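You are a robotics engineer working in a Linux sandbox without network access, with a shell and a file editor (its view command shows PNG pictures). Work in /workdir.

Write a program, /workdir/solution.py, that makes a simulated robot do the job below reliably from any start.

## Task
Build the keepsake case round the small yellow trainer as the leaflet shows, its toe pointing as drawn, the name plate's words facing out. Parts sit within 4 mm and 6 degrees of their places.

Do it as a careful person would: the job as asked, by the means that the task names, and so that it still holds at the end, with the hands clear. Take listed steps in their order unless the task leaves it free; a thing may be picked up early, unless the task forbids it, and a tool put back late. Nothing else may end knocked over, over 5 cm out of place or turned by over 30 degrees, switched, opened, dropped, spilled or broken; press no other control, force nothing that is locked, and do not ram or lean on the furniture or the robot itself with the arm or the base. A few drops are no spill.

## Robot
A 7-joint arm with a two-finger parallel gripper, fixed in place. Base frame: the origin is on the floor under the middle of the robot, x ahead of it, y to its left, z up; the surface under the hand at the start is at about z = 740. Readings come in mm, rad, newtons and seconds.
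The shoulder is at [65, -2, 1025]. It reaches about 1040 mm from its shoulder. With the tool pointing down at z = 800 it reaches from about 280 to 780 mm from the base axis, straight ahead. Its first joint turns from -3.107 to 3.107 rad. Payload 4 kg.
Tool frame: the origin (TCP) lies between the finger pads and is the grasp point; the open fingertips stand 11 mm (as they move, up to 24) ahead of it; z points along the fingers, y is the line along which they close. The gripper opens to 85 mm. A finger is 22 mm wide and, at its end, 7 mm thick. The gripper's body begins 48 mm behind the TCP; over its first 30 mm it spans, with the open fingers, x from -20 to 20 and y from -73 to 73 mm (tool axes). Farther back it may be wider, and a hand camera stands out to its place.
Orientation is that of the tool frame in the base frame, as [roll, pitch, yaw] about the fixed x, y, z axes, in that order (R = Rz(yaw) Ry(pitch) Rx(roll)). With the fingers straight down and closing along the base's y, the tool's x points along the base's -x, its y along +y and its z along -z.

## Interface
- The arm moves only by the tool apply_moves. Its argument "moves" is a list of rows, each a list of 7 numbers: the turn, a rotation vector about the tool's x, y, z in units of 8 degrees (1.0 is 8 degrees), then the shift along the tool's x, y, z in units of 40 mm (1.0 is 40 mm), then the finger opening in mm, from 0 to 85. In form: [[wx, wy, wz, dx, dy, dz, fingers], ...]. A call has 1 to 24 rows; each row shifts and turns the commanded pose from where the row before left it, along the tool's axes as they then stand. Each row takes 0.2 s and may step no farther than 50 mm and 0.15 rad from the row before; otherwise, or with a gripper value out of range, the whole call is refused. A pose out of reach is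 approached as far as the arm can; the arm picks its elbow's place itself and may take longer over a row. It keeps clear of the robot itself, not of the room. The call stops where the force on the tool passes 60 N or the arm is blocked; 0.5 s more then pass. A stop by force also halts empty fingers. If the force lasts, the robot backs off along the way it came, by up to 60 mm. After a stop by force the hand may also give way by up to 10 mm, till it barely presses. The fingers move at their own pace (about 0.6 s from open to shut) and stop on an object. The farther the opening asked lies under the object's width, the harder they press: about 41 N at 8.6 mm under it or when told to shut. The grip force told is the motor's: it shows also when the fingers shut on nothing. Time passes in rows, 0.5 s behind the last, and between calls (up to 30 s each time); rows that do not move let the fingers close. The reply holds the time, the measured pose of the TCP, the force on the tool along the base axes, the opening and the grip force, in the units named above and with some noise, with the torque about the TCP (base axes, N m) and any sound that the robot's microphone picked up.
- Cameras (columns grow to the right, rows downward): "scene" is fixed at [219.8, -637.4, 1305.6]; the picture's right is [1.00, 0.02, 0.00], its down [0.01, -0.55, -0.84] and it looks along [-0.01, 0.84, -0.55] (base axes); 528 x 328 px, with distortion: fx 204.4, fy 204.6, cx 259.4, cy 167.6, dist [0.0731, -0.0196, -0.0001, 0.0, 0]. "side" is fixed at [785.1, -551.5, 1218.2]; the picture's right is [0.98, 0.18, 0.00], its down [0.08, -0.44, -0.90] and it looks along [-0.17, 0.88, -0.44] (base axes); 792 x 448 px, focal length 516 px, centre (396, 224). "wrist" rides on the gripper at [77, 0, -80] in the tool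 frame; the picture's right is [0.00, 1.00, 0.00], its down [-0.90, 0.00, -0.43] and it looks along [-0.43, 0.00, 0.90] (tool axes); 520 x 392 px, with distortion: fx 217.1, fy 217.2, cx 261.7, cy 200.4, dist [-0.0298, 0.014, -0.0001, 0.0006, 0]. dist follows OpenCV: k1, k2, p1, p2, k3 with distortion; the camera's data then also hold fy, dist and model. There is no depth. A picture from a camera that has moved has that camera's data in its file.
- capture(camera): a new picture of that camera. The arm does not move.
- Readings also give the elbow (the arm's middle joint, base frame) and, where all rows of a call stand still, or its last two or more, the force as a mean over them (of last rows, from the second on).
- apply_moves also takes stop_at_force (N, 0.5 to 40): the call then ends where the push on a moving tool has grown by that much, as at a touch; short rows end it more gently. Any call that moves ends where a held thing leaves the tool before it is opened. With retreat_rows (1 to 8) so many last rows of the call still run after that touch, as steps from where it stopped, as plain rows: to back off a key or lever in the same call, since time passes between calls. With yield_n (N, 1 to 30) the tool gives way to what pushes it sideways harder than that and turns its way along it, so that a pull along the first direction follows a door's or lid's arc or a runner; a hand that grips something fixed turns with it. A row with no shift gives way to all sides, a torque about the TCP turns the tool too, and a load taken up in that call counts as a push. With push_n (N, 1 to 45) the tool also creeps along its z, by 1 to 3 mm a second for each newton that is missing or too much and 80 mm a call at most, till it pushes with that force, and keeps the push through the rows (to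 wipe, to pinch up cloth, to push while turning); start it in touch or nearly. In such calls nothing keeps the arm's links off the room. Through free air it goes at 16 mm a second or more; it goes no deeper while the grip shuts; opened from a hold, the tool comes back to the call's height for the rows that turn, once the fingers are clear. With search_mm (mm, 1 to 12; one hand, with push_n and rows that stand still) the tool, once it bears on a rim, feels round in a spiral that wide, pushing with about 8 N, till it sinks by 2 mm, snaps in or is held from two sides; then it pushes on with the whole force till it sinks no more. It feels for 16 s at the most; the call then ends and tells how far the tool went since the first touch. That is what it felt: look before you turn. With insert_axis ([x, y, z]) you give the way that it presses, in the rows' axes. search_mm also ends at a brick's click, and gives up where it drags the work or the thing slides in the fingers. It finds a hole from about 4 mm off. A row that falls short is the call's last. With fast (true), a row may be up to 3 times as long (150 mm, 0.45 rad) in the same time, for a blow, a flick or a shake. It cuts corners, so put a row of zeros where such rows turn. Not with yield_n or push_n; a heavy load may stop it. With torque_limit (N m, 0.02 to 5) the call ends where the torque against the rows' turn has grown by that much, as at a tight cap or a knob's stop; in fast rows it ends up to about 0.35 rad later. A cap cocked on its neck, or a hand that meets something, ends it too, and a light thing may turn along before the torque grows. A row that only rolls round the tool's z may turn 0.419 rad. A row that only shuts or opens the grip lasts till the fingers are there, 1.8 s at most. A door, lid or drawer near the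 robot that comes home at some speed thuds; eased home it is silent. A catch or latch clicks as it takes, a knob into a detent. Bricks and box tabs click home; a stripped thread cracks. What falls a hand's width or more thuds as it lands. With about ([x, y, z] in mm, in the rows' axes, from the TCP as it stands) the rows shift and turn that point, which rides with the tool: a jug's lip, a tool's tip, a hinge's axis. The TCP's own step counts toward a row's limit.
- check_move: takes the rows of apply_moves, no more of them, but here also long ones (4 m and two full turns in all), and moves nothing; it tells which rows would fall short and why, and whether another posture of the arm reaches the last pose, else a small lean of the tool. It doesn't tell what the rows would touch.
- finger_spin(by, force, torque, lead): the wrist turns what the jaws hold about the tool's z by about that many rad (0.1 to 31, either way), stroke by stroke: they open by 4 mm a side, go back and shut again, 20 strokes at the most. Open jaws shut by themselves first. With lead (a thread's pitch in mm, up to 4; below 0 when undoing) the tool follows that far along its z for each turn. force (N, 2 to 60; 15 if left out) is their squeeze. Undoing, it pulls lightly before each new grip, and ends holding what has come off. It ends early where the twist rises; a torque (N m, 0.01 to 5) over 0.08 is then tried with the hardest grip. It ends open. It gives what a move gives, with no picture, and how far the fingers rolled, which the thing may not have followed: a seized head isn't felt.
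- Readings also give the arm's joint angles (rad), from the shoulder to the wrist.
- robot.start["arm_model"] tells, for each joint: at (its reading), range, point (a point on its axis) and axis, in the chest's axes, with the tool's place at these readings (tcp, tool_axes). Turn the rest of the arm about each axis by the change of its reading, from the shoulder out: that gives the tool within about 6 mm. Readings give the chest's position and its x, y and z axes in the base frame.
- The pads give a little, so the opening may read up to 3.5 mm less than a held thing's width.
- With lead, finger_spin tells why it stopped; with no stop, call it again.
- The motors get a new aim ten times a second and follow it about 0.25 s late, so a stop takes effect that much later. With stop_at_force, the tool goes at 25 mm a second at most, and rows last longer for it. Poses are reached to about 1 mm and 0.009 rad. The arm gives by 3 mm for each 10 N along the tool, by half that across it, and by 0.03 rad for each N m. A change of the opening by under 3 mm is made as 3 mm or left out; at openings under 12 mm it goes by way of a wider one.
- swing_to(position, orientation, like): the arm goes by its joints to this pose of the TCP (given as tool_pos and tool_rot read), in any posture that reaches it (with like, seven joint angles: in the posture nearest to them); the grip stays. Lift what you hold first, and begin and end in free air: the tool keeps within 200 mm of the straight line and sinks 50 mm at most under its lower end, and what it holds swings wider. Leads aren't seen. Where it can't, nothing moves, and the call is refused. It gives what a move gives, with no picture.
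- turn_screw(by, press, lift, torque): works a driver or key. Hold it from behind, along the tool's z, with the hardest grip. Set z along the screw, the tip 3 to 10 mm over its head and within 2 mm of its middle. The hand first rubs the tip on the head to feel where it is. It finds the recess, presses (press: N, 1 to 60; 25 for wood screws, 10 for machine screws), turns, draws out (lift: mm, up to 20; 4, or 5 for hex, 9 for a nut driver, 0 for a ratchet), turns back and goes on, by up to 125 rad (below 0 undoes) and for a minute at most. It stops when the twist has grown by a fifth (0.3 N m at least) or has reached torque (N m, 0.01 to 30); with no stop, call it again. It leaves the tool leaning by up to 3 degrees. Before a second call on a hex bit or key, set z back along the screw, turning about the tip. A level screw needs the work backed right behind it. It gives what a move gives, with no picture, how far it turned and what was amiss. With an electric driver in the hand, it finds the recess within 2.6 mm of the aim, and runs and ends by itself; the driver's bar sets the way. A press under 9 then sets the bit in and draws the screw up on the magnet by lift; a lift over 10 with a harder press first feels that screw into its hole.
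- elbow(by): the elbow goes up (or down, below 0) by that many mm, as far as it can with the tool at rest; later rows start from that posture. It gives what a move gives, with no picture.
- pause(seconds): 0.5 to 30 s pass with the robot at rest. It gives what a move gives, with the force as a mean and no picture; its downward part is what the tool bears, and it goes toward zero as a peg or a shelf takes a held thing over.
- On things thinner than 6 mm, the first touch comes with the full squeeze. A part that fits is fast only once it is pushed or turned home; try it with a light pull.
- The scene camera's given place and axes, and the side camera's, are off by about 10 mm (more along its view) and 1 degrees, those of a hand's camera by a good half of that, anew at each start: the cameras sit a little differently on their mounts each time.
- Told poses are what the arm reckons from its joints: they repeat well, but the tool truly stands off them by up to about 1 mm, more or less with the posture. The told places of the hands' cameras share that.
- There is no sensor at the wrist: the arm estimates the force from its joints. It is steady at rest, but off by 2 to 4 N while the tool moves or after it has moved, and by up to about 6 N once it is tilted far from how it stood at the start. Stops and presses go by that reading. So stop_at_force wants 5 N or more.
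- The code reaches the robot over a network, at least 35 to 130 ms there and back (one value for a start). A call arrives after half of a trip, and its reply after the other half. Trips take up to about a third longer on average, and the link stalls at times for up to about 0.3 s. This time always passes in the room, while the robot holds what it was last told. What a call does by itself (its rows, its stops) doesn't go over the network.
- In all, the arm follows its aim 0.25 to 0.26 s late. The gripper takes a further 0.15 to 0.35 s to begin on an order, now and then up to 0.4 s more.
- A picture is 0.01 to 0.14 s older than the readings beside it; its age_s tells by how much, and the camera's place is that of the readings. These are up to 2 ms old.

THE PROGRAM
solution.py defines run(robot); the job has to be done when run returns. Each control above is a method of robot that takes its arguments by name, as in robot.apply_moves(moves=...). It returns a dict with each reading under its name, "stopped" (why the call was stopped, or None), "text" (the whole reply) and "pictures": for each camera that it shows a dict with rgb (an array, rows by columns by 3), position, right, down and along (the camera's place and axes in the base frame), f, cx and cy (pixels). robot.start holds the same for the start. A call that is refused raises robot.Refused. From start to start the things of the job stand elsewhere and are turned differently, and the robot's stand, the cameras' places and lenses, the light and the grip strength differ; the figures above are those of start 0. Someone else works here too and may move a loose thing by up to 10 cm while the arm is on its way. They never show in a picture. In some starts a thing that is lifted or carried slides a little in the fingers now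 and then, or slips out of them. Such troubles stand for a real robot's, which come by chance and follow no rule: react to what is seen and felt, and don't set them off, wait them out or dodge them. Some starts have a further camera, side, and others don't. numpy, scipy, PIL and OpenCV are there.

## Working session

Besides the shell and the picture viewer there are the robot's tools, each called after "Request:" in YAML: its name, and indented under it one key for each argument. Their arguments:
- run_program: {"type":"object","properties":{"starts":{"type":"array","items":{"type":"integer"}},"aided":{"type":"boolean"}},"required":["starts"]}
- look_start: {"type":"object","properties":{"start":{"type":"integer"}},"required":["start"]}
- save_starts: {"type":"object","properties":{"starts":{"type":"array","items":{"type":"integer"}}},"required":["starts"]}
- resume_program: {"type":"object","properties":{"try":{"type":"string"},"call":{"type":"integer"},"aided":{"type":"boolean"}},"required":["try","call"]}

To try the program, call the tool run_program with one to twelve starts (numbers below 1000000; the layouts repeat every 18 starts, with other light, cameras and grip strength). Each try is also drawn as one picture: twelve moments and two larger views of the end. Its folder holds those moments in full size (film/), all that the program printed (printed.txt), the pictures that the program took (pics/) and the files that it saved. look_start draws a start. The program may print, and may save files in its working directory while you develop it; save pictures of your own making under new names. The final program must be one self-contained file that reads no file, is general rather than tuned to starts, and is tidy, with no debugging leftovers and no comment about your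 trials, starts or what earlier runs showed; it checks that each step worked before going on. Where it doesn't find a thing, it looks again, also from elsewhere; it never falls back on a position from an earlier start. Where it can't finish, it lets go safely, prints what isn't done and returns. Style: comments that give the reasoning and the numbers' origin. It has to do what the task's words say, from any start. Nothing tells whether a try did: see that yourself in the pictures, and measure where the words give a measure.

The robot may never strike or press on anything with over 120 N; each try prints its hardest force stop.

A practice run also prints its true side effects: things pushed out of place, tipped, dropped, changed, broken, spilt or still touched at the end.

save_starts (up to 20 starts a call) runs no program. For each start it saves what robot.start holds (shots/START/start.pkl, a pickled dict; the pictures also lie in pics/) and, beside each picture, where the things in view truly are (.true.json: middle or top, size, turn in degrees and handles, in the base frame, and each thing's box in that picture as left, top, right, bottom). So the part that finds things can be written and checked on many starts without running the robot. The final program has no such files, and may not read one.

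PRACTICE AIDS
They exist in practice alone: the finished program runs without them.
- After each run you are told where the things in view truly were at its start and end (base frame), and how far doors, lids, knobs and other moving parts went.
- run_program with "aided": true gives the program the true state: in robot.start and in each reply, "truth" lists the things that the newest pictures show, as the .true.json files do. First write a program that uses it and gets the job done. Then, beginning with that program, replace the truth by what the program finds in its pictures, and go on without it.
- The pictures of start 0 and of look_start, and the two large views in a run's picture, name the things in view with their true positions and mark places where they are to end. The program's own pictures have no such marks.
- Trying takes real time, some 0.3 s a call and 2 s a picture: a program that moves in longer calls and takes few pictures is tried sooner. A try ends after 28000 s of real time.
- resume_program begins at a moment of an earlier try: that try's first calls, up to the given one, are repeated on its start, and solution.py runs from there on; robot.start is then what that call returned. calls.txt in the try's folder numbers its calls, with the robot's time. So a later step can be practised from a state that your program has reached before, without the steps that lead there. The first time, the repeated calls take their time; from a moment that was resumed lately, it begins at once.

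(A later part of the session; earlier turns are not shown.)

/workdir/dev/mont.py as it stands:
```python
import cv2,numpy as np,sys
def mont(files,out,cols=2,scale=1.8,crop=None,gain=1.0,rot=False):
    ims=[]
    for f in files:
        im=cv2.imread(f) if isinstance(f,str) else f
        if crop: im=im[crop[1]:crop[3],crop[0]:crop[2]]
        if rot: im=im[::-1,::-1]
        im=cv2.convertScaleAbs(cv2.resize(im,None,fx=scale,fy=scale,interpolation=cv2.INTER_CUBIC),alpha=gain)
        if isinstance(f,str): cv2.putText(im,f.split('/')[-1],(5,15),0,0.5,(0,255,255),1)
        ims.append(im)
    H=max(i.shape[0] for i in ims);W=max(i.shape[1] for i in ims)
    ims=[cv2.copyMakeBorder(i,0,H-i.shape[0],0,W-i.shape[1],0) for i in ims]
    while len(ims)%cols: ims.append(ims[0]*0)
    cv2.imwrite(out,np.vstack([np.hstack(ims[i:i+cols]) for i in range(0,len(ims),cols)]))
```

```bash
cd /workdir; sed -n 40,80p dev/rp.py; for k in 133 134 135 136; do (timeout 500 python3 dev/rp.py 046_start$k 2>&1 | grep -E 'placed: name plate' | sed "s/^/$k/" | cut -c1-200) & if (( k % 2 == 0 )); then wait; fi; done; wait
```

```text
        if s.k<len(s.R) and s.R[s.k][0]-s.R[s.k-1][0]>34: raise Trouble('does not go in (replay)')
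        s.go(place@inv(part.local))
    def shoot(s):
        if s.k>=len(s.R) or s.k==s.until: raise Done
        n,p,tool=s.R[s.k]; e=np.abs(six_of(inv(s.arm.aim)@tool)).max()
        if e>12:
            print('  v%d call %d: pose differs by %.0f'%(s.k,n,e))
            if s.held: s.arm.reading['finger_gap']=0; s.checked(None)
        s.go(tool); s.k+=1; v=View(p,tool,s.arm.gap); s.V.append(v); v.n=n
        v.things={t.name:t.pose for t in s.things if t.local is not None}
        return v
    def play(s):
        to_do=list(s.parts)
        try:
            s.survey()
            while to_do: s.build_in(to_do[0]); to_do[:1]=s.disturbed()
        except (Stuck,Done) as e: print('end',repr(e))
        return s
def draw(j,v,shape,pose,half=70,out=400,col=(0,255,0)):
    z=4; m=j.mount; c=v.pixels(carry(pose,shape.solids.middle[0]),m); im=cv2.resize(v.rgb[...,::-1],None,fx=z,fy=z,interpolation=cv2.INTER_CUBIC)
    for a,b in carry(pose,shape.edges):
        for p in (v.pixels(np.linspace(a,b,max(3,int(np.linalg.norm(a-b)/3))),m)*z+z/2-.5).round().astype(int): cv2.circle(im,tuple(int(x) for x in p),1,col,-1)
    im=cv2.copyMakeBorder(im,1500,1500,1500,1500,0); x,y=np.clip(c*z+1500,z*half,3800).astype(int); return cv2.resize(im[y-z*half:y+z*half,x-z*half:x+z*half],(out,out),interpolation=cv2.INTER_AREA)
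def save(j,f):
    pickle.dump(dict(mount=j.mount,cast=j.cast,things={t.name:t.pose for t in j.things},V=[(v.things,v.opening) for v in j.V]),open(f,'wb'))
def load(run,k):
    """the replayed state at view k"""
    j=Replay(run); d=pickle.load(open(f'/tmp/{run}.pkl','rb')); j.mount,j.cast=d['mount'],d['cast']
    for (n,p,tool),(th,o) in zip(j.R,d['V']): v=View(p,tool,o); v.things=th; v.n=n; j.V.append(v)
    for t in j.things: t.put(j.V[k].things[t.name])
    j.mind_the_room(); j.k=k+1
    return j
if __name__=='__main__' and sys.argv[0].endswith('rp.py'):
    j=Replay(sys.argv[1]).play(); save(j,f'/tmp/{sys.argv[1]}.pkl')
133  v44 placed: name plate {sup 0.84/0.84 n72 d [-0.  -0.   0.   0.5  0.   0. ]} [-0.02 -0.3   0.04  0.51  0.    0.  ]
134  v44 placed: name plate {sup 0.95/0.95 n62 d [-0.   0.4  0.1 -0.3  0.   0.2]} [-0.    0.54  0.08 -0.3   0.    0.15]
135  v41 placed: name plate {sup 0.74/0.74 n72 d [ 0.5 -0.   0.1  1.7  0.   0. ]} [ 0.52 -0.88  0.05  1.67  0.    0.03]
136  v41 placed: name plate {sup 0.84/0.84 n63 d [0.3 0.3 0.1 0.1 0.  0.1]} [ 0.33  0.3   0.07  0.05 -0.    0.1 ]
```

```bash
cd /workdir && cmp solution.py dev/final_046.py && echo same && wc -l solution.py && python3 -m py_compile solution.py && echo compiles && ls && ls tries 2>/dev/null | tail -15
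```

```text
same
2191 solution.py
compiles
__pycache__
dev
pics
runs
shots
solution.py
src
src_v1
src_v10
src_v11
src_v12
src_v13
src_v14
src_v15
src_v2
src_v3
src_v4
src_v5
src_v6
src_v7
src_v8
src_v9
start0
summary.txt
```

```bash
cd /workdir && grep -n -i -E "truth|open\(|np\.load|pickle|imwrite|\.save\(|start [0-9]|trial|debug|TODO" solution.py | head -30; cat dev/sheet.py; cat dev/check.py | head -80
```

```text
exec(open('/workdir/dev/rp.py').read())
def sheet(run,ks,out,cols=3,scale=1):
    R=recorded(run); ims=[]
    for k in ks:
        im=R[k][1]['rgb'][...,::-1].copy(); cv2.putText(im,'v%d c%d'%(k,R[k][0]),(5,385),0,0.6,(0,255,255),2); ims.append(im); print(k,R[k][0],R[k][2][:3,3].round(),round(180-tilt_of(R[k][2])),round(yaw_of(R[k][2])))
    mont(ims,out,cols=cols,scale=scale)
if sys.argv[1:]: sheet(sys.argv[1],[int(k) for k in sys.argv[2:]],'/tmp/m.png')
import numpy as np
# base, wall, left post, right post, trainer, panes (2), long pane, plate, lid: x, y, z, yaw (true, at the end)
E={133:[(594,327,750,-112),(650,304,804,-112),(601,447,804,-112),(515,238,804,-22),(605,323,797,-112),(647,428,810,-22),(562,219,810,-22),(558,342,810,68),(534,352,767,-112),(604,323,870,68)],
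134:[(571,263,750,71),(514,283,804,71),(571,144,804,71),(646,357,804,161),(562,266,797,70),(524,161,810,-19),(598,374,810,-19),(609,250,810,71),(633,242,767,71),(562,267,870,-110)],
135:[(434,272,750,-132),(479,232,804,-132),(480,383,804,-132),(329,215,804,-42),(443,266,797,-132),(518,349,810,-42),(366,182,810,-42),(404,298,810,48),(385,316,767,-132),(443,266,870,48)],
136:[(515,301,750,-152),(544,248,804,-152),(597,389,804,-152),(397,283,804,-63),(520,294,797,-152),(620,346,810,118),(421,240,810,118),(497,336,810,28),(484,359,767,-152),(521,293,870,28)],
137:[(336,259,750,46),(292,301,804,46),(286,150,804,46),(443,313,804,135),(328,265,797,46),(250,185,810,-44),(407,348,810,-44),(365,232,810,46),(384,213,767,46),(329,267,870,-134)],
138:[(500,302,750,48),(455,342,804,48),(454,191,804,49),(605,360,804,138),(493,309,797,48),(417,224,810,-42),(568,393,810,-42),(530,276,810,48),(550,258,767,48),(492,308,870,48)],
139:[(461,404,750,-51),(508,442,804,-51),(359,467,804,-51),(502,292,804,39),(471,412,797,-51),(398,498,810,39),(540,324,810,39),(431,379,810,129),(410,363,767,-51),(470,411,870,-51)],
140:[(487,189,750,40),(448,235,804,40),(425,86,804,40),(599,231,804,130),(480,197,797,40),(393,125,810,-50),(566,270,810,-50),(512,159,810,40),(529,139,767,40),(480,196,870,-140)],
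141:[(414,327,750,-114),(469,302,804,-114),(424,446,804,-113),(332,240,804,-23),(423,323,797,-114),(470,426,810,-24),(378,219,810,-24),(378,343,810,66),(354,354,767,-114),(424,322,870,-114)]}
W=[(0,50,804,0,360),(-113,-50,804,0,360),(113,-50,804,90,360),(0,0,797,0,360),(-113,0,810,90,180),(113,0,810,90,180),(0,-50,810,0,180),(0,-76.25,767,0,360),(0,0,870,0,180)]
for k,L in E.items():
    b=L[0]; a=np.radians(b[3]); R=np.array([[np.cos(a),-np.sin(a)],[np.sin(a),np.cos(a)]]); o=b[:2]+R@(0,10.6)
    d=[np.linalg.norm(np.r_[(np.array(p[:2])-o)@R-w[:2],p[2]-w[2]]) for p,w in zip(L[1:],W)]
    y=[abs((p[3]-b[3]-w[3]+w[4]/2)%w[4]-w[4]/2) for p,w in zip(L[1:],W)]
    print(k,np.round(d,1),'worst turn',max(y))
```

```bash
cd /workdir && ls runs | tail -12; cat runs/046_start139/printed.txt | head -60; echo ------; cat runs/046_start132/printed.txt | head -30; cat dev/rp.py; wc -l src/*
```

```text
045_start5
045_start51
046_start132
046_start133
046_start134
046_start135
046_start136
046_start137
046_start138
046_start139
046_start140
046_start141
Trouble with the left post: the left post does not go in.
Trouble with the left post: the left post does not go in.
Trouble with the left post: the left post does not go in.
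Trouble with the left post: the left post slipped out of the fingers.
Trouble with the left post: the left post slipped out of the fingers.
The case is built.
------
Trouble with the left post: the left post slipped out of the fingers.
Stopped: the left post is not to be found. Not in place: left post, right post, trainer, left pane, right pane, long pane, name plate, lid.
# offline replay of a final-build run from its pictures
import sys,os,glob,json,pickle,re,time
os.chdir('/tmp')
exec(''.join(open(f).read() for f in sorted(glob.glob('/workdir/src/[a-z]_*.py'))))
exec(open('/workdir/dev/mont.py').read())
np.set_printoptions(precision=2,suppress=True,linewidth=220)
QUIET=[False]
def note(tag,*a):
    if QUIET[0]: return
    out=[]
    for x in a:
        if isinstance(x,Thing): out.append(x.name)
        elif isinstance(x,Fit): out.append('{sup %.2f/%.2f n%d d %s}'%(x.support,x.weakest,len(x.hits),np.round(x.change[:6],1)))
        else: out.append('%.1f'%x if isinstance(x,float) else str(x))
    print('  v%d %s:'%(J.k-1,tag),*out)
class Fake:
    def __init__(s,k): s.start=pickle.load(open(f'/workdir/shots/{k if os.path.exists(f"/workdir/shots/{k}") else k%18}/start.pkl','rb'))
class Done(Exception): pass
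def recorded(run):
    f0=Fake(0); M=told_mount(f0.start['pictures']['wrist'],Arm(f0).pose); out=[]
    k=run.split('start')[1]
    if os.path.exists(f'/workdir/shots/{k}/start.pkl'):
        f0.start=pickle.load(open(f'/workdir/shots/{k}/start.pkl','rb')); M=told_mount(f0.start['pictures']['wrist'],Arm(f0).pose)
    for f in sorted(glob.glob(f'/workdir/runs/{run}/pics/*_wrist.json'))[1:]:
        p=json.load(open(f)); p['rgb']=cv2.imread(f[:-4]+'png')[...,::-1].copy()
        out.append((int(os.path.basename(f)[:3]),p,told_mount(p,np.eye(4))@inv(M)))
    return out
class Replay(Job):
    def __init__(s,run,until=None):
        global J; J=s
        super().__init__(Fake(int(run.split('start')[1]))); s.R=recorded(run); s.k=0; s.V=[]; s.until=until; a=s.arm; a.reading=dict(a.reading,stopped=None); s.cur=None; s.states=[]
        def go(p): a.aim=p; a.reading.update(tool_pos=p[:3,3],tool_rot=Rotation.from_matrix(p[:3,:3]).as_euler('xyz'))
        s.go=go
        a.line=lambda *p,**k: go(p[-1]) if p else None
        def fingers_(o): a.opening=o; w=s.cur.grip.width if s.cur and s.cur.grip else 0; a.reading['finger_gap']=max(o,w)
        a.fingers=fingers_; a.rest_a_moment=lambda:None
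    def travel(s,goal): s.go(goal)
    def grasp(s,part,views): s.cur=part; super().grasp(part,views)
    def seat(s,part,place,entry):
        if s.k<len(s.R) and s.R[s.k][0]-s.R[s.k-1][0]>34: raise Trouble('does not go in (replay)')
        s.go(place@inv(part.local))
    def shoot(s):
        if s.k>=len(s.R) or s.k==s.until: raise Done
        n,p,tool=s.R[s.k]; e=np.abs(six_of(inv(s.arm.aim)@tool)).max()
        if e>12:
            print('  v%d call %d: pose differs by %.0f'%(s.k,n,e))
            if s.held: s.arm.reading['finger_gap']=0; s.checked(None)
        s.go(tool); s.k+=1; v=View(p,tool,s.arm.gap); s.V.append(v); v.n=n
        v.things={t.name:t.pose for t in s.things if t.local is not None}
        return v
    def play(s):
        to_do=list(s.parts)
        try:
            s.survey()
            while to_do: s.build_in(to_do[0]); to_do[:1]=s.disturbed()
        except (Stuck,Done) as e: print('end',repr(e))
        return s
def draw(j,v,shape,pose,half=70,out=400,col=(0,255,0)):
    z=4; m=j.mount; c=v.pixels(carry(pose,shape.solids.middle[0]),m); im=cv2.resize(v.rgb[...,::-1],None,fx=z,fy=z,interpolation=cv2.INTER_CUBIC)
    for a,b in carry(pose,shape.edges):
        for p in (v.pixels(np.linspace(a,b,max(3,int(np.linalg.norm(a-b)/3))),m)*z+z/2-.5).round().astype(int): cv2.circle(im,tuple(int(x) for x in p),1,col,-1)
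    im=cv2.copyMakeBorder(im,1500,1500,1500,1500,0); x,y=np.clip(c*z+1500,z*half,3800).astype(int); return cv2.resize(im[y-z*half:y+z*half,x-z*half:x+z*half],(out,out),interpolation=cv2.INTER_AREA)
def save(j,f):
    pickle.dump(dict(mount=j.mount,cast=j.cast,things={t.name:t.pose for t in j.things},V=[(v.things,v.opening) for v in j.V]),open(f,'wb'))
def load(run,k):
    """the replayed state at view k"""
    j=Replay(run); d=pickle.load(open(f'/tmp/{run}.pkl','rb')); j.mount,j.cast=d['mount'],d['cast']
    for (n,p,tool),(th,o) in zip(j.R,d['V']): v=View(p,tool,o); v.things=th; v.n=n; j.V.append(v)
    for t in j.things: t.put(j.V[k].things[t.name])
    j.mind_the_room(); j.k=k+1
    return j
if __name__=='__main__' and sys.argv[0].endswith('rp.py'):
    j=Replay(sys.argv[1]).play(); save(j,f'/tmp/{sys.argv[1]}.pkl')
   170 src/a_geom.py
   188 src/b_arm.py
    70 src/c_see.py
    80 src/d_search.py
   135 src/e_fit.py
   394 src/f_things.py
   257 src/f_zlost.py
   354 src/g_bench.py
   570 src/h_job.py
  2218 total
```

```bash
cd /workdir && sed -n 55,175p runs/046_start139/calls.txt | cut -c1-220
```

```text
55 129.0 s apply_moves
56 130.1 s pause
57 132.0 s apply_moves
58 133.8 s apply_moves
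59 135.3 s apply_moves
60 137.3 s apply_moves
61 138.1 s apply_moves
62 143.6 s swing_to
63 144.7 s pause
64 144.7 s capture
65 148.9 s swing_to
66 149.9 s pause
67 150.0 s capture
68 151.2 s apply_moves
69 156.6 s swing_to
70 158.0 s apply_moves
71 159.0 s pause
72 159.1 s capture
73 161.7 s apply_moves
74 162.9 s apply_moves
75 163.9 s pause
76 165.9 s apply_moves
77 168.4 s apply_moves
78 171.3 s swing_to
79 176.8 s apply_moves
80 177.9 s pause
81 177.9 s capture
82 178.9 s apply_moves
83 180.0 s pause
84 183.5 s apply_moves
85 185.1 s apply_moves
86 186.0 s apply_moves
87 187.1 s pause
88 189.2 s apply_moves
89 190.3 s pause
90 190.3 s capture
91 191.1 s apply_moves
92 192.3 s apply_moves
93 193.3 s pause
94 195.3 s apply_moves
95 196.4 s pause
96 196.4 s capture
97 197.2 s apply_moves
98 198.0 s apply_moves
99 199.0 s pause
100 200.8 s apply_moves
101 201.9 s pause
102 201.9 s capture
103 202.7 s apply_moves
104 203.7 s apply_moves
105 204.7 s pause
106 206.6 s apply_moves
107 207.6 s pause
108 207.7 s capture
109 208.5 s apply_moves
110 209.3 s apply_moves
111 210.4 s pause
112 212.1 s apply_moves
113 213.2 s pause
114 213.2 s capture
115 214.0 s apply_moves
116 214.9 s apply_moves
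117 216.0 s pause
118 218.0 s apply_moves
119 219.1 s pause
120 219.1 s capture
121 219.9 s apply_moves
122 220.7 s apply_moves
123 221.7 s pause
124 223.5 s apply_moves
125 224.6 s pause
126 224.6 s capture
127 225.4 s apply_moves
128 226.1 s apply_moves
129 227.2 s pause
130 229.0 s apply_moves
131 232.0 s apply_moves
132 232.8 s swing_to
133 238.4 s apply_moves
134 239.4 s pause
135 239.5 s capture
136 240.6 s pause
137 240.6 s capture
138 241.6 s apply_moves
139 242.7 s pause
140 245.8 s apply_moves
141 247.4 s apply_moves
142 248.3 s apply_moves
143 249.4 s pause
144 253.0 s apply_moves
145 254.0 s apply_moves
146 254.9 s apply_moves
147 256.2 s pause
148 258.4 s apply_moves
149 259.3 s apply_moves
150 260.1 s apply_moves
151 261.1 s pause
152 263.0 s apply_moves
153 264.0 s apply_moves
154 264.8 s apply_moves
155 265.8 s pause
156 267.8 s apply_moves
157 268.8 s apply_moves
158 269.5 s apply_moves
159 270.6 s pause
160 272.5 s apply_moves
161 273.5 s apply_moves
162 274.5 s apply_moves
163 275.5 s pause
164 277.6 s apply_moves
165 278.4 s apply_moves
166 279.1 s apply_moves
167 280.2 s pause
168 282.2 s apply_moves
169 283.2 s apply_moves
170 284.1 s apply_moves
171 285.2 s pause
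172 287.5 s apply_moves
173 291.9 s apply_moves
174 299.5 s swing_to
175 300.6 s pause
```

```bash
cd /workdir && cat src/h_job.py
```

```text
# --------------------------------------------------------------------------- the job

class Job(Bench):
    """Takes each part from where it stands to its place in the case."""

    LIFT = 28.0    # out of a holder, whose rails are 18 mm high, with room to spare
    HOVER = 18.0   # over the point where a part begins to go in; it may have slid down in the fingers
    SLIDE = 40.0   # the fingers reach 36 mm down a part; beyond that it is out of them
    # A hole draws a part in from about 1.3 mm off, so these offsets cover some 2.5 mm all round.
    NUDGES = [(0, 0)] + [turn(z=angle)[:2, 0] * 1.5 for angle in (90, 270, 30, 210, 150, 330)]
    # The plate's slot has only 0.7 mm of play. The pads centre the plate along it, but not across.
    FINE_NUDGES = [(0, 0.7 * k) for k in (0, 1, -1, 2, -2, 3, -3, 4, -4, 5, -5)] + NUDGES[3:]
    # A pane has 2 mm of play at each end, and 1.8 mm across the grooves' mouths.
    PANE_NUDGES = [(0, 0), (2.7, 0), (-2.7, 0), (0, 1.5), (0, -1.5), (5.4, 0), (-5.4, 0)]

    def __init__(self, robot):
        super().__init__(robot)
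        self.slid = np.eye(4)   # how far the base has been slid in all

    # ---- choosing a grip

    def off_and_up(self, part, grip, way, height):
        """The open hand's poses from a grip up to `height`: straight up, or by `way` if the part has fallen."""
        *way, last = way if part.astray else way[:1]
        return way + self.column(last, hand(grip.opening), height)

    def strain(self, part, poses, ways, rise):
        """How awkward each of the grips' ways (last axis) is for the arm with a part at each of `poses`."""
        return np.max([self.arm.strain(poses[..., None, :, :] @ [way[end] for way in ways], rise)
                       for end in ((0, -1) if part.astray else (0,))], axis=0)

    def costs(self, part, grips, goals, entry, start=None):
        """What it costs to bring a part to each goal by each grip (last axis), taking it at `start`."""
        placing = self.strain(part, goals, [grip.leaving for grip in grips], entry + self.HOVER)
        taking = 0 if start is None else self.strain(part, start, [grip.taking for grip in grips], self.LIFT)
        return [grip.cost for grip in grips] + placing + taking

    def choose(self, part, grips, goals, entry, dislike=0.0):
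        """Set the cheapest grip that leaves room round the hand at both ends; returns its goal's index."""
        solids, safe = self.solids([part]) + self.TOP, self.safe
        # Round a fallen part, the fingertips have to come close to what it lies on.
        tight, tips = (0.5, shift(z=-3)) if part.astray else (1.5, np.eye(4))

        def room(boxes, poses, least=15.0):
            for pose in poses:
                least = least and min(least, boxes.at(pose).gap(solids, 15))
                least *= least > tight
            return least

        rooms = {part.grip: 15.0} if part is self.held else {
            grip: room(hand(grip.opening), self.off_and_up(part, grip, self.upright(part) @ grip.taking, safe))
            for grip in grips if self.arm.strain(part.pose @ grip.taking[0], self.LIFT) < np.inf}
        grips, best, choice = [grip for grip in rooms if rooms[grip]], np.inf, None
        if not grips:
            return None
        costs = (self.costs(part, grips, goals, entry, None if part is self.held else part.pose).T + dislike).T
        least = costs + [12 / max(rooms[grip], 2) for grip in grips]
        for goal, k in zip(*np.unravel_index(np.argsort(least, axis=None), least.shape)):
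            if least[goal, k] >= best:
                break
            grip = grips[k]
            boxes = hand(grip.opening) + fingers(grip.width).at(tips)
            gap = room(boxes, self.column(goals[goal] @ grip.pose, boxes, safe), rooms[grip])
            gap = gap and room(hand(grip.opening), self.off_and_up(part, grip, goals[goal] @ grip.leaving, safe), gap)
            if gap and costs[goal, k] + 12 / max(gap, 2) < best:
                best, choice, part.grip = costs[goal, k] + 12 / max(gap, 2), goal, grip
        note('plan', part, round(float(best), 1), len(grips), len(goals), part.grip and six_of(part.grip.pose))
        return choice

    def plan(self, part):
        """Choose a grip and a place in the case."""
        choice = self.choose(part, part.grips, self.base.pose @ part.places, part.entry)
        part.place = None if choice is None else part.places[choice]
        return choice is not None

    def rests(self, part):
        """Where a fallen part can be set down: groups of (poses, how deep it goes in, into what), the upright first.

        A post or the wall stands on its pegs on level ground, a sheet in its holder or its place. A
        sheet can also stand on its end in the holder, and all but a pane can be picked up lying.
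        """
        shape = part.shape
        frames, solids = [thing.pose for thing in (self.base, self.rack, self.board)], self.solids([part])

        def level(way, marks=Boxes(), uneven=0.5):
            return Ground(solids + marks, self.base.pose[:3, 3]).level_spots(shape, way, frames, uneven), FREE, None

        def held_in(*angles):
            home = part.holder.pose @ part.home
            poses = [shape.turned(home, turn(y=angle) @ turn(z=yaw)) for angle in angles for yaw in (0, 180)]
            poses = [shift(z=TRAY - shape.solids.at(pose).heights[0]) @ pose for pose in poses]
            return np.array(poses), part.sunk, part.holder

        if shape is TRAINER:
            # With a finger under its sole, it is set on the sole's edge, 10 degrees short of its balance.
            tilts = (0,) if part is self.held and part.grip in part.grips else (-42, -35, 35, 42)
            edges = [shift(y=-25 * np.sign(tilt)) for tilt in tilts]
            spots = level(np.eye(4))[0][::3]
            return [(np.concatenate([spots @ edge @ turn(x=tilt) @ inv(edge) for tilt, edge in zip(tilts, edges)]),
                     FREE, None)]
        if shape in (POST, WALL):
            ways = [turn(x=90), turn(x=-90)] + [turn(y=90), turn(y=-90)] * (shape is POST)
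            # The wall is too large for most level patches, but can lie across the edge of the base or a tray.
            return ([level(np.eye(4), BASE_MARKS.at(self.base.pose))] + [level(way) for way in ways]
                    + [level(way, uneven=FLOOR - TABLE + 2) for way in ways if shape is WALL])
        # Stood on a corner, 10 degrees short of its balance, it drops upright between the rails.
        tilt = np.degrees(np.arctan2(*shape.solids.half[0, ::2])) - 10
        return ([held_in(*[up + share * tilt for share in (0, -0.5, 0.5, -1, 1) for up in (0, 180)[:1 + shape.glass]]),
                 (self.base.pose @ part.places, part.entry, self.base)]
                + [held_in(90), held_in(-90)] * (shape is not LONG_PANE)
                + [level(turn(x=angle)) for angle in (90, -90) if shape is PLATE])

    def dislike(self, part, poses, upright):
        """What speaks against each of a group of rests: being far off, aslant, or not yet `upright`."""
        dislike = np.abs(np.linalg.norm(poses[:, :2, 3], axis=1) - 570) / 80 + 3 * (poses is not upright)
        dislike += 8 * (1 - np.abs(poses[:, 2, :3]).max(1)) ** 0.5
        if len(poses) and len(upright) and abs(poses[0, 2, 2]) < 0.5:
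            # The arm can't always turn it upright at once; then the grip after this one has to.
            ground = part.shape.solids.at(poses[0]).heights[0]
            grips = [grip for grip in odd_grips(part)
                     if hand(grip.opening).at(poses[0] @ grip.taking[0]).heights[0] > ground]
            finish = self.costs(part, grips, upright[::1 + len(upright) // 200], FREE).min(0)
            dislike += 10 + (finish + self.strain(part, poses, [grip.taking for grip in grips], self.LIFT)).min(1)
            dislike[alike(poses, part.pose)] = np.inf
        return dislike

    def leads_on(self, part, pose, upright):
        """Whether there is a clear grip by which a part at `pose` could be stood upright."""
        state = part.local, part.bearer, part.grip
        part.put(pose)
        choice = self.choose(part, odd_grips(part), upright[::1 + len(upright) // 200], FREE)
        part.local, part.bearer, part.grip = state
        return choice is not None

    def plan_rest(self, part):
        """Choose a grip and where to set a part down for a new one; returns the latter, as for set_down()."""
        fallen = part.astray and part.holds
        groups = self.rests(part) if fallen else [(part.taken_from[0][None], part.sunk, part.holder)]
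        rests = [(pose, entry, holder) for poses, entry, holder in groups for pose in poses]
        poses, upright = np.array([rest[0] for rest in rests]), groups[0][0]
        dislike = np.concatenate([self.dislike(part, group[0], upright) for group in groups])
        grips = list(odd_grips(part))
        if part.shape.glass and part is not self.held:
            grips += scoops(part, Ground(self.solids([part]), part.pose[:3, 3]))
        for _ in range(20):
            choice = self.choose(part, grips, poses, min(rest[1] for rest in rests), dislike)
            if choice is None:
                break
            if part is self.held or abs(poses[choice, 2, 2]) > 0.5 or self.leads_on(part, poses[choice], upright):
                note('rest', part, six_of(poses[choice]), poses[choice][2, :3], len(part.grip.taking), 'tilt', 180 - tilt_of(part.pose @ part.grip.taking[0]), part.grip.cost)
                return rests[choice]
            dislike[alike(poses, poses[choice])] = np.inf
        raise Stuck(f'no grip on the {part.name} is both within reach and clear')

    def handy_case(self):
        """Where the base should be slid for all its places to be well within reach, if anywhere."""
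        case = self.base.pose
        outward = turn(z=self.arm.bearing(case[:3, 3]))[:3, :3]
        grid = np.arange(-120, 61, 6), np.arange(-30, 31, 15), np.arange(-32, 33, 4)
        moves = np.array(list(itertools.product(*grid)))

        def moved(move):
            return shift(*outward @ (*move[:2], 0)) @ case @ turn(z=move[2])

        cases = np.array([moved(move) for move in moves])
        # A cost of 4 is still easy. A slide may end a step of the grid short, so those count too.
        costs = [self.costs(part, part.grips, cases[:, None] @ part.places, part.entry,
                            None if part.astray else part.pose).min((1, 2))
                 for part in self.parts if part.bearer is not self.base]
        strain = np.clip(np.array(costs) - 4, 0, 100).sum(0)
        strain = maximum_filter(strain.reshape([len(ticks) for ticks in grid]), (3, 1, 3)).ravel()
        effort = moves.any(1) + np.hypot(moves[:, 0], moves[:, 1]) / 60 + np.abs(moves[:, 2]) / 40
        # In all, the base has to stay within 5 cm and 30 degrees of where it stood.
        whole = self.slid @ inv(case) @ cases
        too_far = (np.hypot(whole[:, 0, 3], whole[:, 1, 3]) > 44) | (whole[:, 0, 0] < np.cos(np.radians(26)))
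        effort[too_far & moves.any(1)] = np.inf
        solids = self.solids([self.base] + [part for part in self.parts if part.bearer is self.base])
        for move in moves[np.argsort(strain + effort)]:
            if not move.any():
                return None
            if min(BASE.solids.at(moved(move * share)).gap(solids) for share in (1, 0.5)) > 6:
                return moved(move)

    # ---- taking

    def locate(self, part):
        """Measure a part where it stands, after making sure of what it stands in; returns the views."""
        for _ in range(0 if part.astray else 3):
            at_home = part.holder and part.bearer is part.holder
            if at_home:
                part.put(part.holder.pose @ part.home, part.holder)
            point, yaw = part.shape.solids.at(part.pose).middle[0], yaw_of(part.pose)
            if part.bearer is None:
                views = self.look_round(point)
            else:
                views = [self.look_at(point, [yaw - 90, yaw + 90], -45 if part.shape is PLATE else 0)]
            if part.bearer is None or self.confirm(part.bearer, views):
                fit = max((self.settle(part, views, pose, 3) for pose in (part.homes(9) if at_home else [part.pose])),
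                          key=lambda fit: fit.support)
                note('located', part, fit)
                if fit.good:
                    part.put(fit.pose, part.bearer)
                    if part.shape is PLATE and self.faces_back(part, views[0]):
                        part.put(part.pose @ turn(z=180), part.bearer)
                    part.lost_at = None
                    return views
                if part.lost_at is not None:
                    break
            if not self.find_again(part.bearer or part):
                break
        return self.seek(part)

    def faces_back(self, plate, view):
        """Whether the words are on the plate's +y side: they stand on grey, its back is bare brass."""
        side = np.sign(carry(inv(plate.pose), view.eye(self.mount))[1])
        face = [[(x, 1.5 * side, z) for x in range(-20, 21, 2)] for z in range(-15, -6, 2)]
        yellow = np.median(sample(chroma(view), view.pixels(carry(plate.pose, face), self.mount))[..., 1])
        note('brass', side, round(float(yellow - self.cast[1]), 2), carry(inv(plate.pose), view.eye(self.mount)))
        return (yellow - self.cast[1] > 0.6) == (side < 0)

    def upright(self, part):
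        """A part's pose once the pads have squared it: a leaning sheet stands up on its foot.

        The plate, taken by its ends, doesn't; but in the kit it is more upright than a picture can tell.
        """
        if part.shape is LID or part.astray or part.shape is PLATE and part.taken_from:
            return part.pose
        foot = part.pose @ part.shape.foot
        return shift(*foot[:3, 3]) @ turn(z=yaw_of(foot)) @ inv(part.shape.foot)

    def grasp(self, part, views):
        """Close the fingers on a part by the chosen grip."""
        arm, grip = self.arm, part.grip
        above = part.shape.solids.at(part.pose).heights[1] + 15
        arm.fingers(grip.opening)
        self.travel(self.off_and_up(part, grip, self.upright(part) @ grip.taking, above)[-1])
        if not part.astray:
            # A last look, from close by: it may have been moved while the arm was on its way.
            view = self.shoot()
            fit = self.fit(part, views + [view], hunt=2)
            near = self.fit(part, [view], fit.pose, hunt=0)
            note('before the grip', part, fit, near)
            if not (fit.good and near.support > 0.8 * part.shape.enough):
                part.miss()
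                raise Trouble(f'the {part.name} is no longer where it was seen')
            part.put(fit.pose, part.bearer)
        way = self.off_and_up(part, grip, self.upright(part) @ grip.taking, above)
        stopped = arm.line(*way[::-1], speed=40, stop_at_force=12 if part.shape.glass and part.astray else 8)
        # Next to a fallen part, the fingertips may well touch what it lies on.
< truncated lines 251-277 >
...ed in the plane of the pads; its height may have been `felt`."""
        # A pane shows only its edge, and the plate is too small to tell a turn from a shift.
        if part.shape not in (WALL, POST, LID):
            return
        view, shape = self.shoot(), part.shape
        pads = view.tool @ shift(z=fingertip(part.grip.width) - 11)
        pads = pads @ turn(y=np.degrees(np.arctan2(pads[2, 0], pads[2, 2])))   # with z as upright as it can be
        fit = Fit(shape.edges, shape.solids, part.pose, Boxes(), [view], self.mount, pads,
                  (3, 0.3, 0.7 if felt else 3, 0.3, 3, 0.3), hunt=4)
        pose = pads @ step(fit.change[:6] * (1, 0, 1, 0, 1, 0)) @ inv(pads) @ part.pose
        moved = six_of(inv(part.pose @ shape.foot) @ pose @ shape.foot)
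        note('in hand', part, moved, fit)
        # The picture is good to about a millimetre and a degree; what hasn't slid is known better.
        if fit.support > 0.6 and (felt or np.abs(moved).max() > 1.3):
            part.put(pose, self.arm)

    def follow_turn(self, trainer):
        """Allow for the pinch on its round heel having turned the trainer, as it does by up to 4 degrees."""
        view, heel = self.shoot(), trainer.pose @ HEEL
        # Meanwhile it is squashed by 10 to 20 % between the fingers, and bulges by 2 %.
        squashes = [inv(trainer.local) @ np.diag([1.02, length, 1.02, 1]) @ trainer.local
                    for length in np.arange(0.8, 0.93, 0.02)]
        fit = max((Fit(carry(squash, TRAINER.edges), TRAINER.solids, trainer.pose, self.solids(opaque=True), [view],
                       self.mount, heel, (2, 0.7, 0.7, 0.5, 0.7, 2), hunt=3) for squash in squashes),
                  key=lambda fit: fit.support)
        if fit.support > TRAINER.enough:
            trainer.put(heel @ turn(z=fit.change[5]) @ inv(heel) @ trainer.pose, self.arm)
        note('in hand', trainer, fit)

    def see(self, thing, sides=(-90, 90)):
        """A view of the base or a tray from over its middle, in which it is measured."""
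        for _ in range(2):
            view = self.look_at(thing.pose[:3, 3], yaw_of(thing.pose) + np.array(sides))
            if self.confirm(thing, [view]):
                return view
            self.find_again(thing)
        raise Trouble(f'the {thing.name} is not seen')

    def hover(self, part):
        """Bring a part over its place, and measure the case from there unless the lid hides it."""
        for _ in range(4):
            if not self.plan(part):
                raise Trouble(f'the {part.name} does not reach its place in this grip')
            # A pane may have slid much further, so it is held as high as the reach allows.
            for rise in self.HOVER * np.array([2, 1.5, 1] if part.shape.glass else [1]):
                goal = shift(z=part.entry + rise) @ self.base.pose @ part.place @ inv(part.local)
                if self.arm.spare_reach(goal) > 3:
                    break
            self.travel(goal)
            view = self.shoot()
            note('hover', part)
            self.checked(None)
            if part.shape is LID or self.confirm(self.base, [self.past_the_load(view)]):
                return
            self.find_again(self.base)
        raise Trouble('the case is not seen from over its place')

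    def lower(self, goal, speed, force=9.0):
        """Move a held part; returns whether it met something on the way. The reading is up to 4 N off."""
        stopped = self.arm.line(goal, speed=speed, stop_at_force=force)
        self.checked(None)
        return bool(stopped)

    def poise(self, part, place, aside, clear):
        """Hold a part `aside` of a place and `clear` over it; returns the aim that brings it down there."""
        arm = self.arm
        goal = place @ shift(*aside) @ inv(part.local)
        if part.height_over(place) < clear:
            self.checked(arm.line(shift(z=goal[2, 3] + clear - arm.aim[2, 3]) @ arm.aim, speed=20))
        self.lower(shift(z=clear) @ goal, 15)
        arm.rest_a_moment()
        # The joints stop a little short of their aim, and stay so on the way down.
        return shift(*(arm.aim - arm.pose)[:2, 3] * 0.7) @ goal

    def feel_down(self, part, place, entry, aside, clear):
        """Go `aside` of a place at the height `clear`, and down till the part rests; returns its height."""
        goal = self.poise(part, place, aside, clear)
        met = self.lower(shift(z=max(entry - 7, -3)) @ goal, 8)
        if entry > 7 and (not met or part.height_over(place) < entry / 2):
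            # 3 mm beyond its place the arm presses with about 5 N.
            self.lower(shift(z=-3) @ goal, 20 if entry > 20 else 8)
        note('felt', part, np.array(aside), part.height_over(place), self.arm.force)
        return part.height_over(place)

    def enters_grooves(self, pane, goal):
        """Whether a pane goes 7 mm into its grooves, rather than landing on a post.

        Held up at one end, a pane turns in the fingers at 0.4 N m. For a short one that is 8 N, so a
        light stop comes first. For the long one it is 4 N, which only shows in readings at rest.
        """
        free = self.arm.force[2]
        for depth in (7, 10):
            met = self.lower(shift(z=pane.entry - depth) @ goal, 8, force=5.5)
            note('entering', pane, depth, met, pane.height_over(goal @ pane.local), self.arm.force[2] - free)
            if met or self.arm.force[2] - free < 2.7:
                return not met
        raise Trouble(f'the {pane.name} is caught at one end')

    def slide_in(self, pane, place):
        """Let a pane down between its posts; where it lands on them, try a little aside."""
        clear = pane.height_over(place) - 3
        for nudge in self.PANE_NUDGES:
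            goal = self.poise(pane, place, nudge, clear)
            if self.enters_grooves(pane, goal):
                break
            clear = max(pane.height_over(place), pane.entry) + 6
        else:
            raise Trouble(f'the {pane.name} does not go in')
        self.lower(shift(z=-3) @ goal, 20)
        note('felt', pane, np.array(nudge), pane.height_over(place), self.arm.force)
        # The hand stops short by as much as the pane has slid in the fingers, which reach 36 mm down it.
        if pane.height_over(place) > 35:
            raise Trouble(f'the {pane.name} jams between its posts')

    def seat(self, part, place, entry):
        """Put a held part `entry` deep into a place; where it lands on the rim, try a little aside."""
        if entry == POST_HEIGHT:
            return self.slide_in(part, place)
        home = entry / 2
        height = self.feel_down(part, place, entry, (0, 0), entry + self.HOVER - 5)
        if height < -2.3 and entry < FREE:
            raise Trouble(f'the {part.name} finds nothing to rest on')
        if height < home:
            return
        # It is on the rim, or it is home and has slid down in the fingers: a touch well beside the
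        # opening, where there is only rim, tells by how much.
        most = height if height < self.SLIDE else max(height - entry, 0)
        slide = self.feel_down(part, place, entry, (0, -6), entry + most + 4) - entry
        part.put(shift(z=-np.clip(slide, 0, self.SLIDE)) @ part.pose, self.arm)
        for nudge in self.FINE_NUDGES if part.shape is PLATE else self.NUDGES:
            # What has slid may have turned too, and with less of it between the pads it does so at a touch.
            if slide > 2.5:
                self.follow_slide(part, felt=True)
            if self.feel_down(part, place, entry, nudge, entry + 4) < home:
                return
        raise Trouble(f'the {part.name} does not go in')

    def release(self, part, pose, bearer):
        """Let go of a part that rests at `pose`, and rise clear of it."""
        arm, grip = self.arm, part.grip
        part.put(pose, bearer)
        arm.fingers(grip.width + 12)
        way, clear = arm.aim @ inv(grip.pose) @ grip.leaving, part.shape.solids.at(pose).heights[1] + 25
        self.checked(arm.line(*self.off_and_up(part, grip, way, clear), speed=50))

    def verify(self, part):
        """See that a part sits in its place, with a millimetre and two degrees to spare."""
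        views = [self.see(self.base)]
        # A pane barely shows there; but it was felt to go down its whole height between the posts.
        if part.shape.glass:
            return
        for last in (False, True):
            fit = self.fit(part, views)
            off = six_of(inv(part.pose) @ fit.pose)
            note('placed', part, fit, off)
            # Let go at a slant, the plate stays leaning by 8 degrees, which shows best at its top.
            leans = part.shape is PLATE and abs(off[1]) > 1.5
            if fit.good and np.linalg.norm(off[:3]) < 3 and np.linalg.norm(off[3:]) < 4 and not leans:
                return
            if not last:
                views.append(self.see(self.base, (0, 180)))
        if fit.good:
            part.put(fit.pose, self.base)
        raise Trouble(f'the {part.name} is not seen in its place')

    def set_down(self, part, pose, entry, holder):
        """Set a held part down for a new grip. A holder is measured first, as it may have been pushed."""
        if holder:
            local = inv(holder.pose) @ pose
            self.see(holder)
            pose = holder.pose @ local
        self.travel(shift(z=entry + self.SLIDE) @ pose @ inv(part.local))
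        self.seat(part, pose, entry)
        self.release(part, pose, holder)
        # A pane is the same both ways up, so one that stands level in the rack is as the kit had it.
        if part.shape.glass and holder is self.rack and abs(pose[2, 2]) > 0.999:
            part.astray = False

    def put_back(self):
        """Return the held part to where it was taken; once that has failed, any rest will do."""
        part = self.held
        try:
            self.set_down(part, *self.plan_rest(part))
        except Trouble:
            part.astray = True
            raise

    def draw_case_near(self):
        """Slide the base by its wall where some of its places are hard to reach; returns whether it did."""
        wall = self.parts[0]
        goal = self.handy_case() if wall.bearer is self.base else None
        if goal is None:
            return False
        note('handy', six_of(inv(self.base.pose) @ goal))
        views = self.locate(wall)
        if self.choose(wall, wall.grips, (goal @ wall.place)[None], 0) is None:
            return False
        self.grasp(wall, views)
        before = self.base.pose
        self.arm.line(goal @ inv(before) @ self.arm.aim, speed=15, stop_at_force=20)
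        case = wall.pose @ inv(wall.place)
        self.base.put(shift(*case[:2, 3], FLOOR) @ turn(z=yaw_of(case)))
        self.release(wall, self.base.pose @ wall.place, self.base)
        # The wall twists in the fingers, so the base lags behind.
        self.see(self.base)
        self.slid = self.slid @ inv(before) @ self.base.pose
        note('slid', six_of(self.slid))
        return True

    def take(self, part):
        """Get a part into the hand by a grip that will do for its place."""
        # The case is best moved as soon as the wall is in; as it lags, that may take a second go.
        if part is self.parts[1] and not part.taken_from and self.draw_case_near():
            self.draw_case_near()
        for _ in range(4):
            if part.shape is LID and part.taken_from:   # in the hand, it will hide the case
                self.see(self.base)
            views = self.locate(part)
            if tilt_of(part.pose) < 40 and self.plan(part):
                return self.pick(part, views)
            if part.astray and part.holds:
                rest = self.plan_rest(part)
                self.pick(part, views)
                self.set_down(part, *rest)
            elif not self.draw_case_near():
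                break
        raise Trouble(f'no grip on the {part.name} will do for its place')

    def build_in(self, part, attempts=7):
        """One step of the leaflet; after a trouble it goes on from whatever state things are in."""
        second_go = False
        for _ in range(attempts):
            try:
                # What has failed twice in one grip gets a new one; a pane does so at once, as the
                # camera sees it edge-on and can't tell whether it has turned in the fingers.
                if self.held and (second_go or part.shape.glass or part.grip not in part.grips):
                    self.put_back()
                second_go = self.held is part
                if not second_go:
                    self.take(part)
                self.hover(part)
                if part.shape is TRAINER:
                    self.follow_turn(part)
                elif second_go or part.shape is LID:   # which goes in too little for a slide to be felt
                    self.follow_slide(part)
                self.seat(part, self.base.pose @ part.place, part.entry)
                part.astray = False
                self.release(part, self.base.pose @ part.place, self.base)
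                return self.verify(part)
            except Trouble as trouble:
                print(f'Trouble with the {part.name}: {trouble}.')
        raise Stuck(f'the {part.name} could not be put in')

    def disturbed(self):
        """The parts that have to be put in again after a fall: only the trainer stands loose in the case."""
        trainer = next(part for part in self.parts if part.shape is TRAINER)
        shaken, self.shaken = self.shaken, False
        try:
            if shaken and trainer.bearer is self.base and self.parts[-1].bearer is not self.base:
                self.verify(trainer)
        except Trouble as trouble:
            print(f'After the fall, {trouble}.')
            return [trainer]
        return []

    def stand_clear(self):
        """Leave nothing in the hand, and the hand above everything."""
        arm = self.arm
        try:
            if self.held:
                self.put_back()
        except Stuck as trouble:
            print(f'While clearing up: {trouble}.')
        if self.held:
            # It is lowered onto whatever is under it; past the table's edge it is better kept.
            fall = TABLE - 10 - self.load().at(arm.aim).heights[0]
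            if arm.line(shift(z=fall) @ arm.aim, speed=25, stop_at_force=9):
                arm.fingers(self.held.grip.opening)
                self.held.put(self.held.pose)
        arm.line(*self.column(arm.aim, self.load(), self.safe + 10)[1:])


def run(robot):
    job = Job(robot)
    to_do = list(job.parts)
    try:
        job.survey()
        while to_do:
            job.build_in(to_do[0])
            to_do[:1] = job.disturbed()
        print('The case is built.')
    except Stuck as trouble:
        print(f'Stopped: {trouble}. Not in place: {", ".join(part.name for part in to_do)}.')
    job.stand_clear()
```

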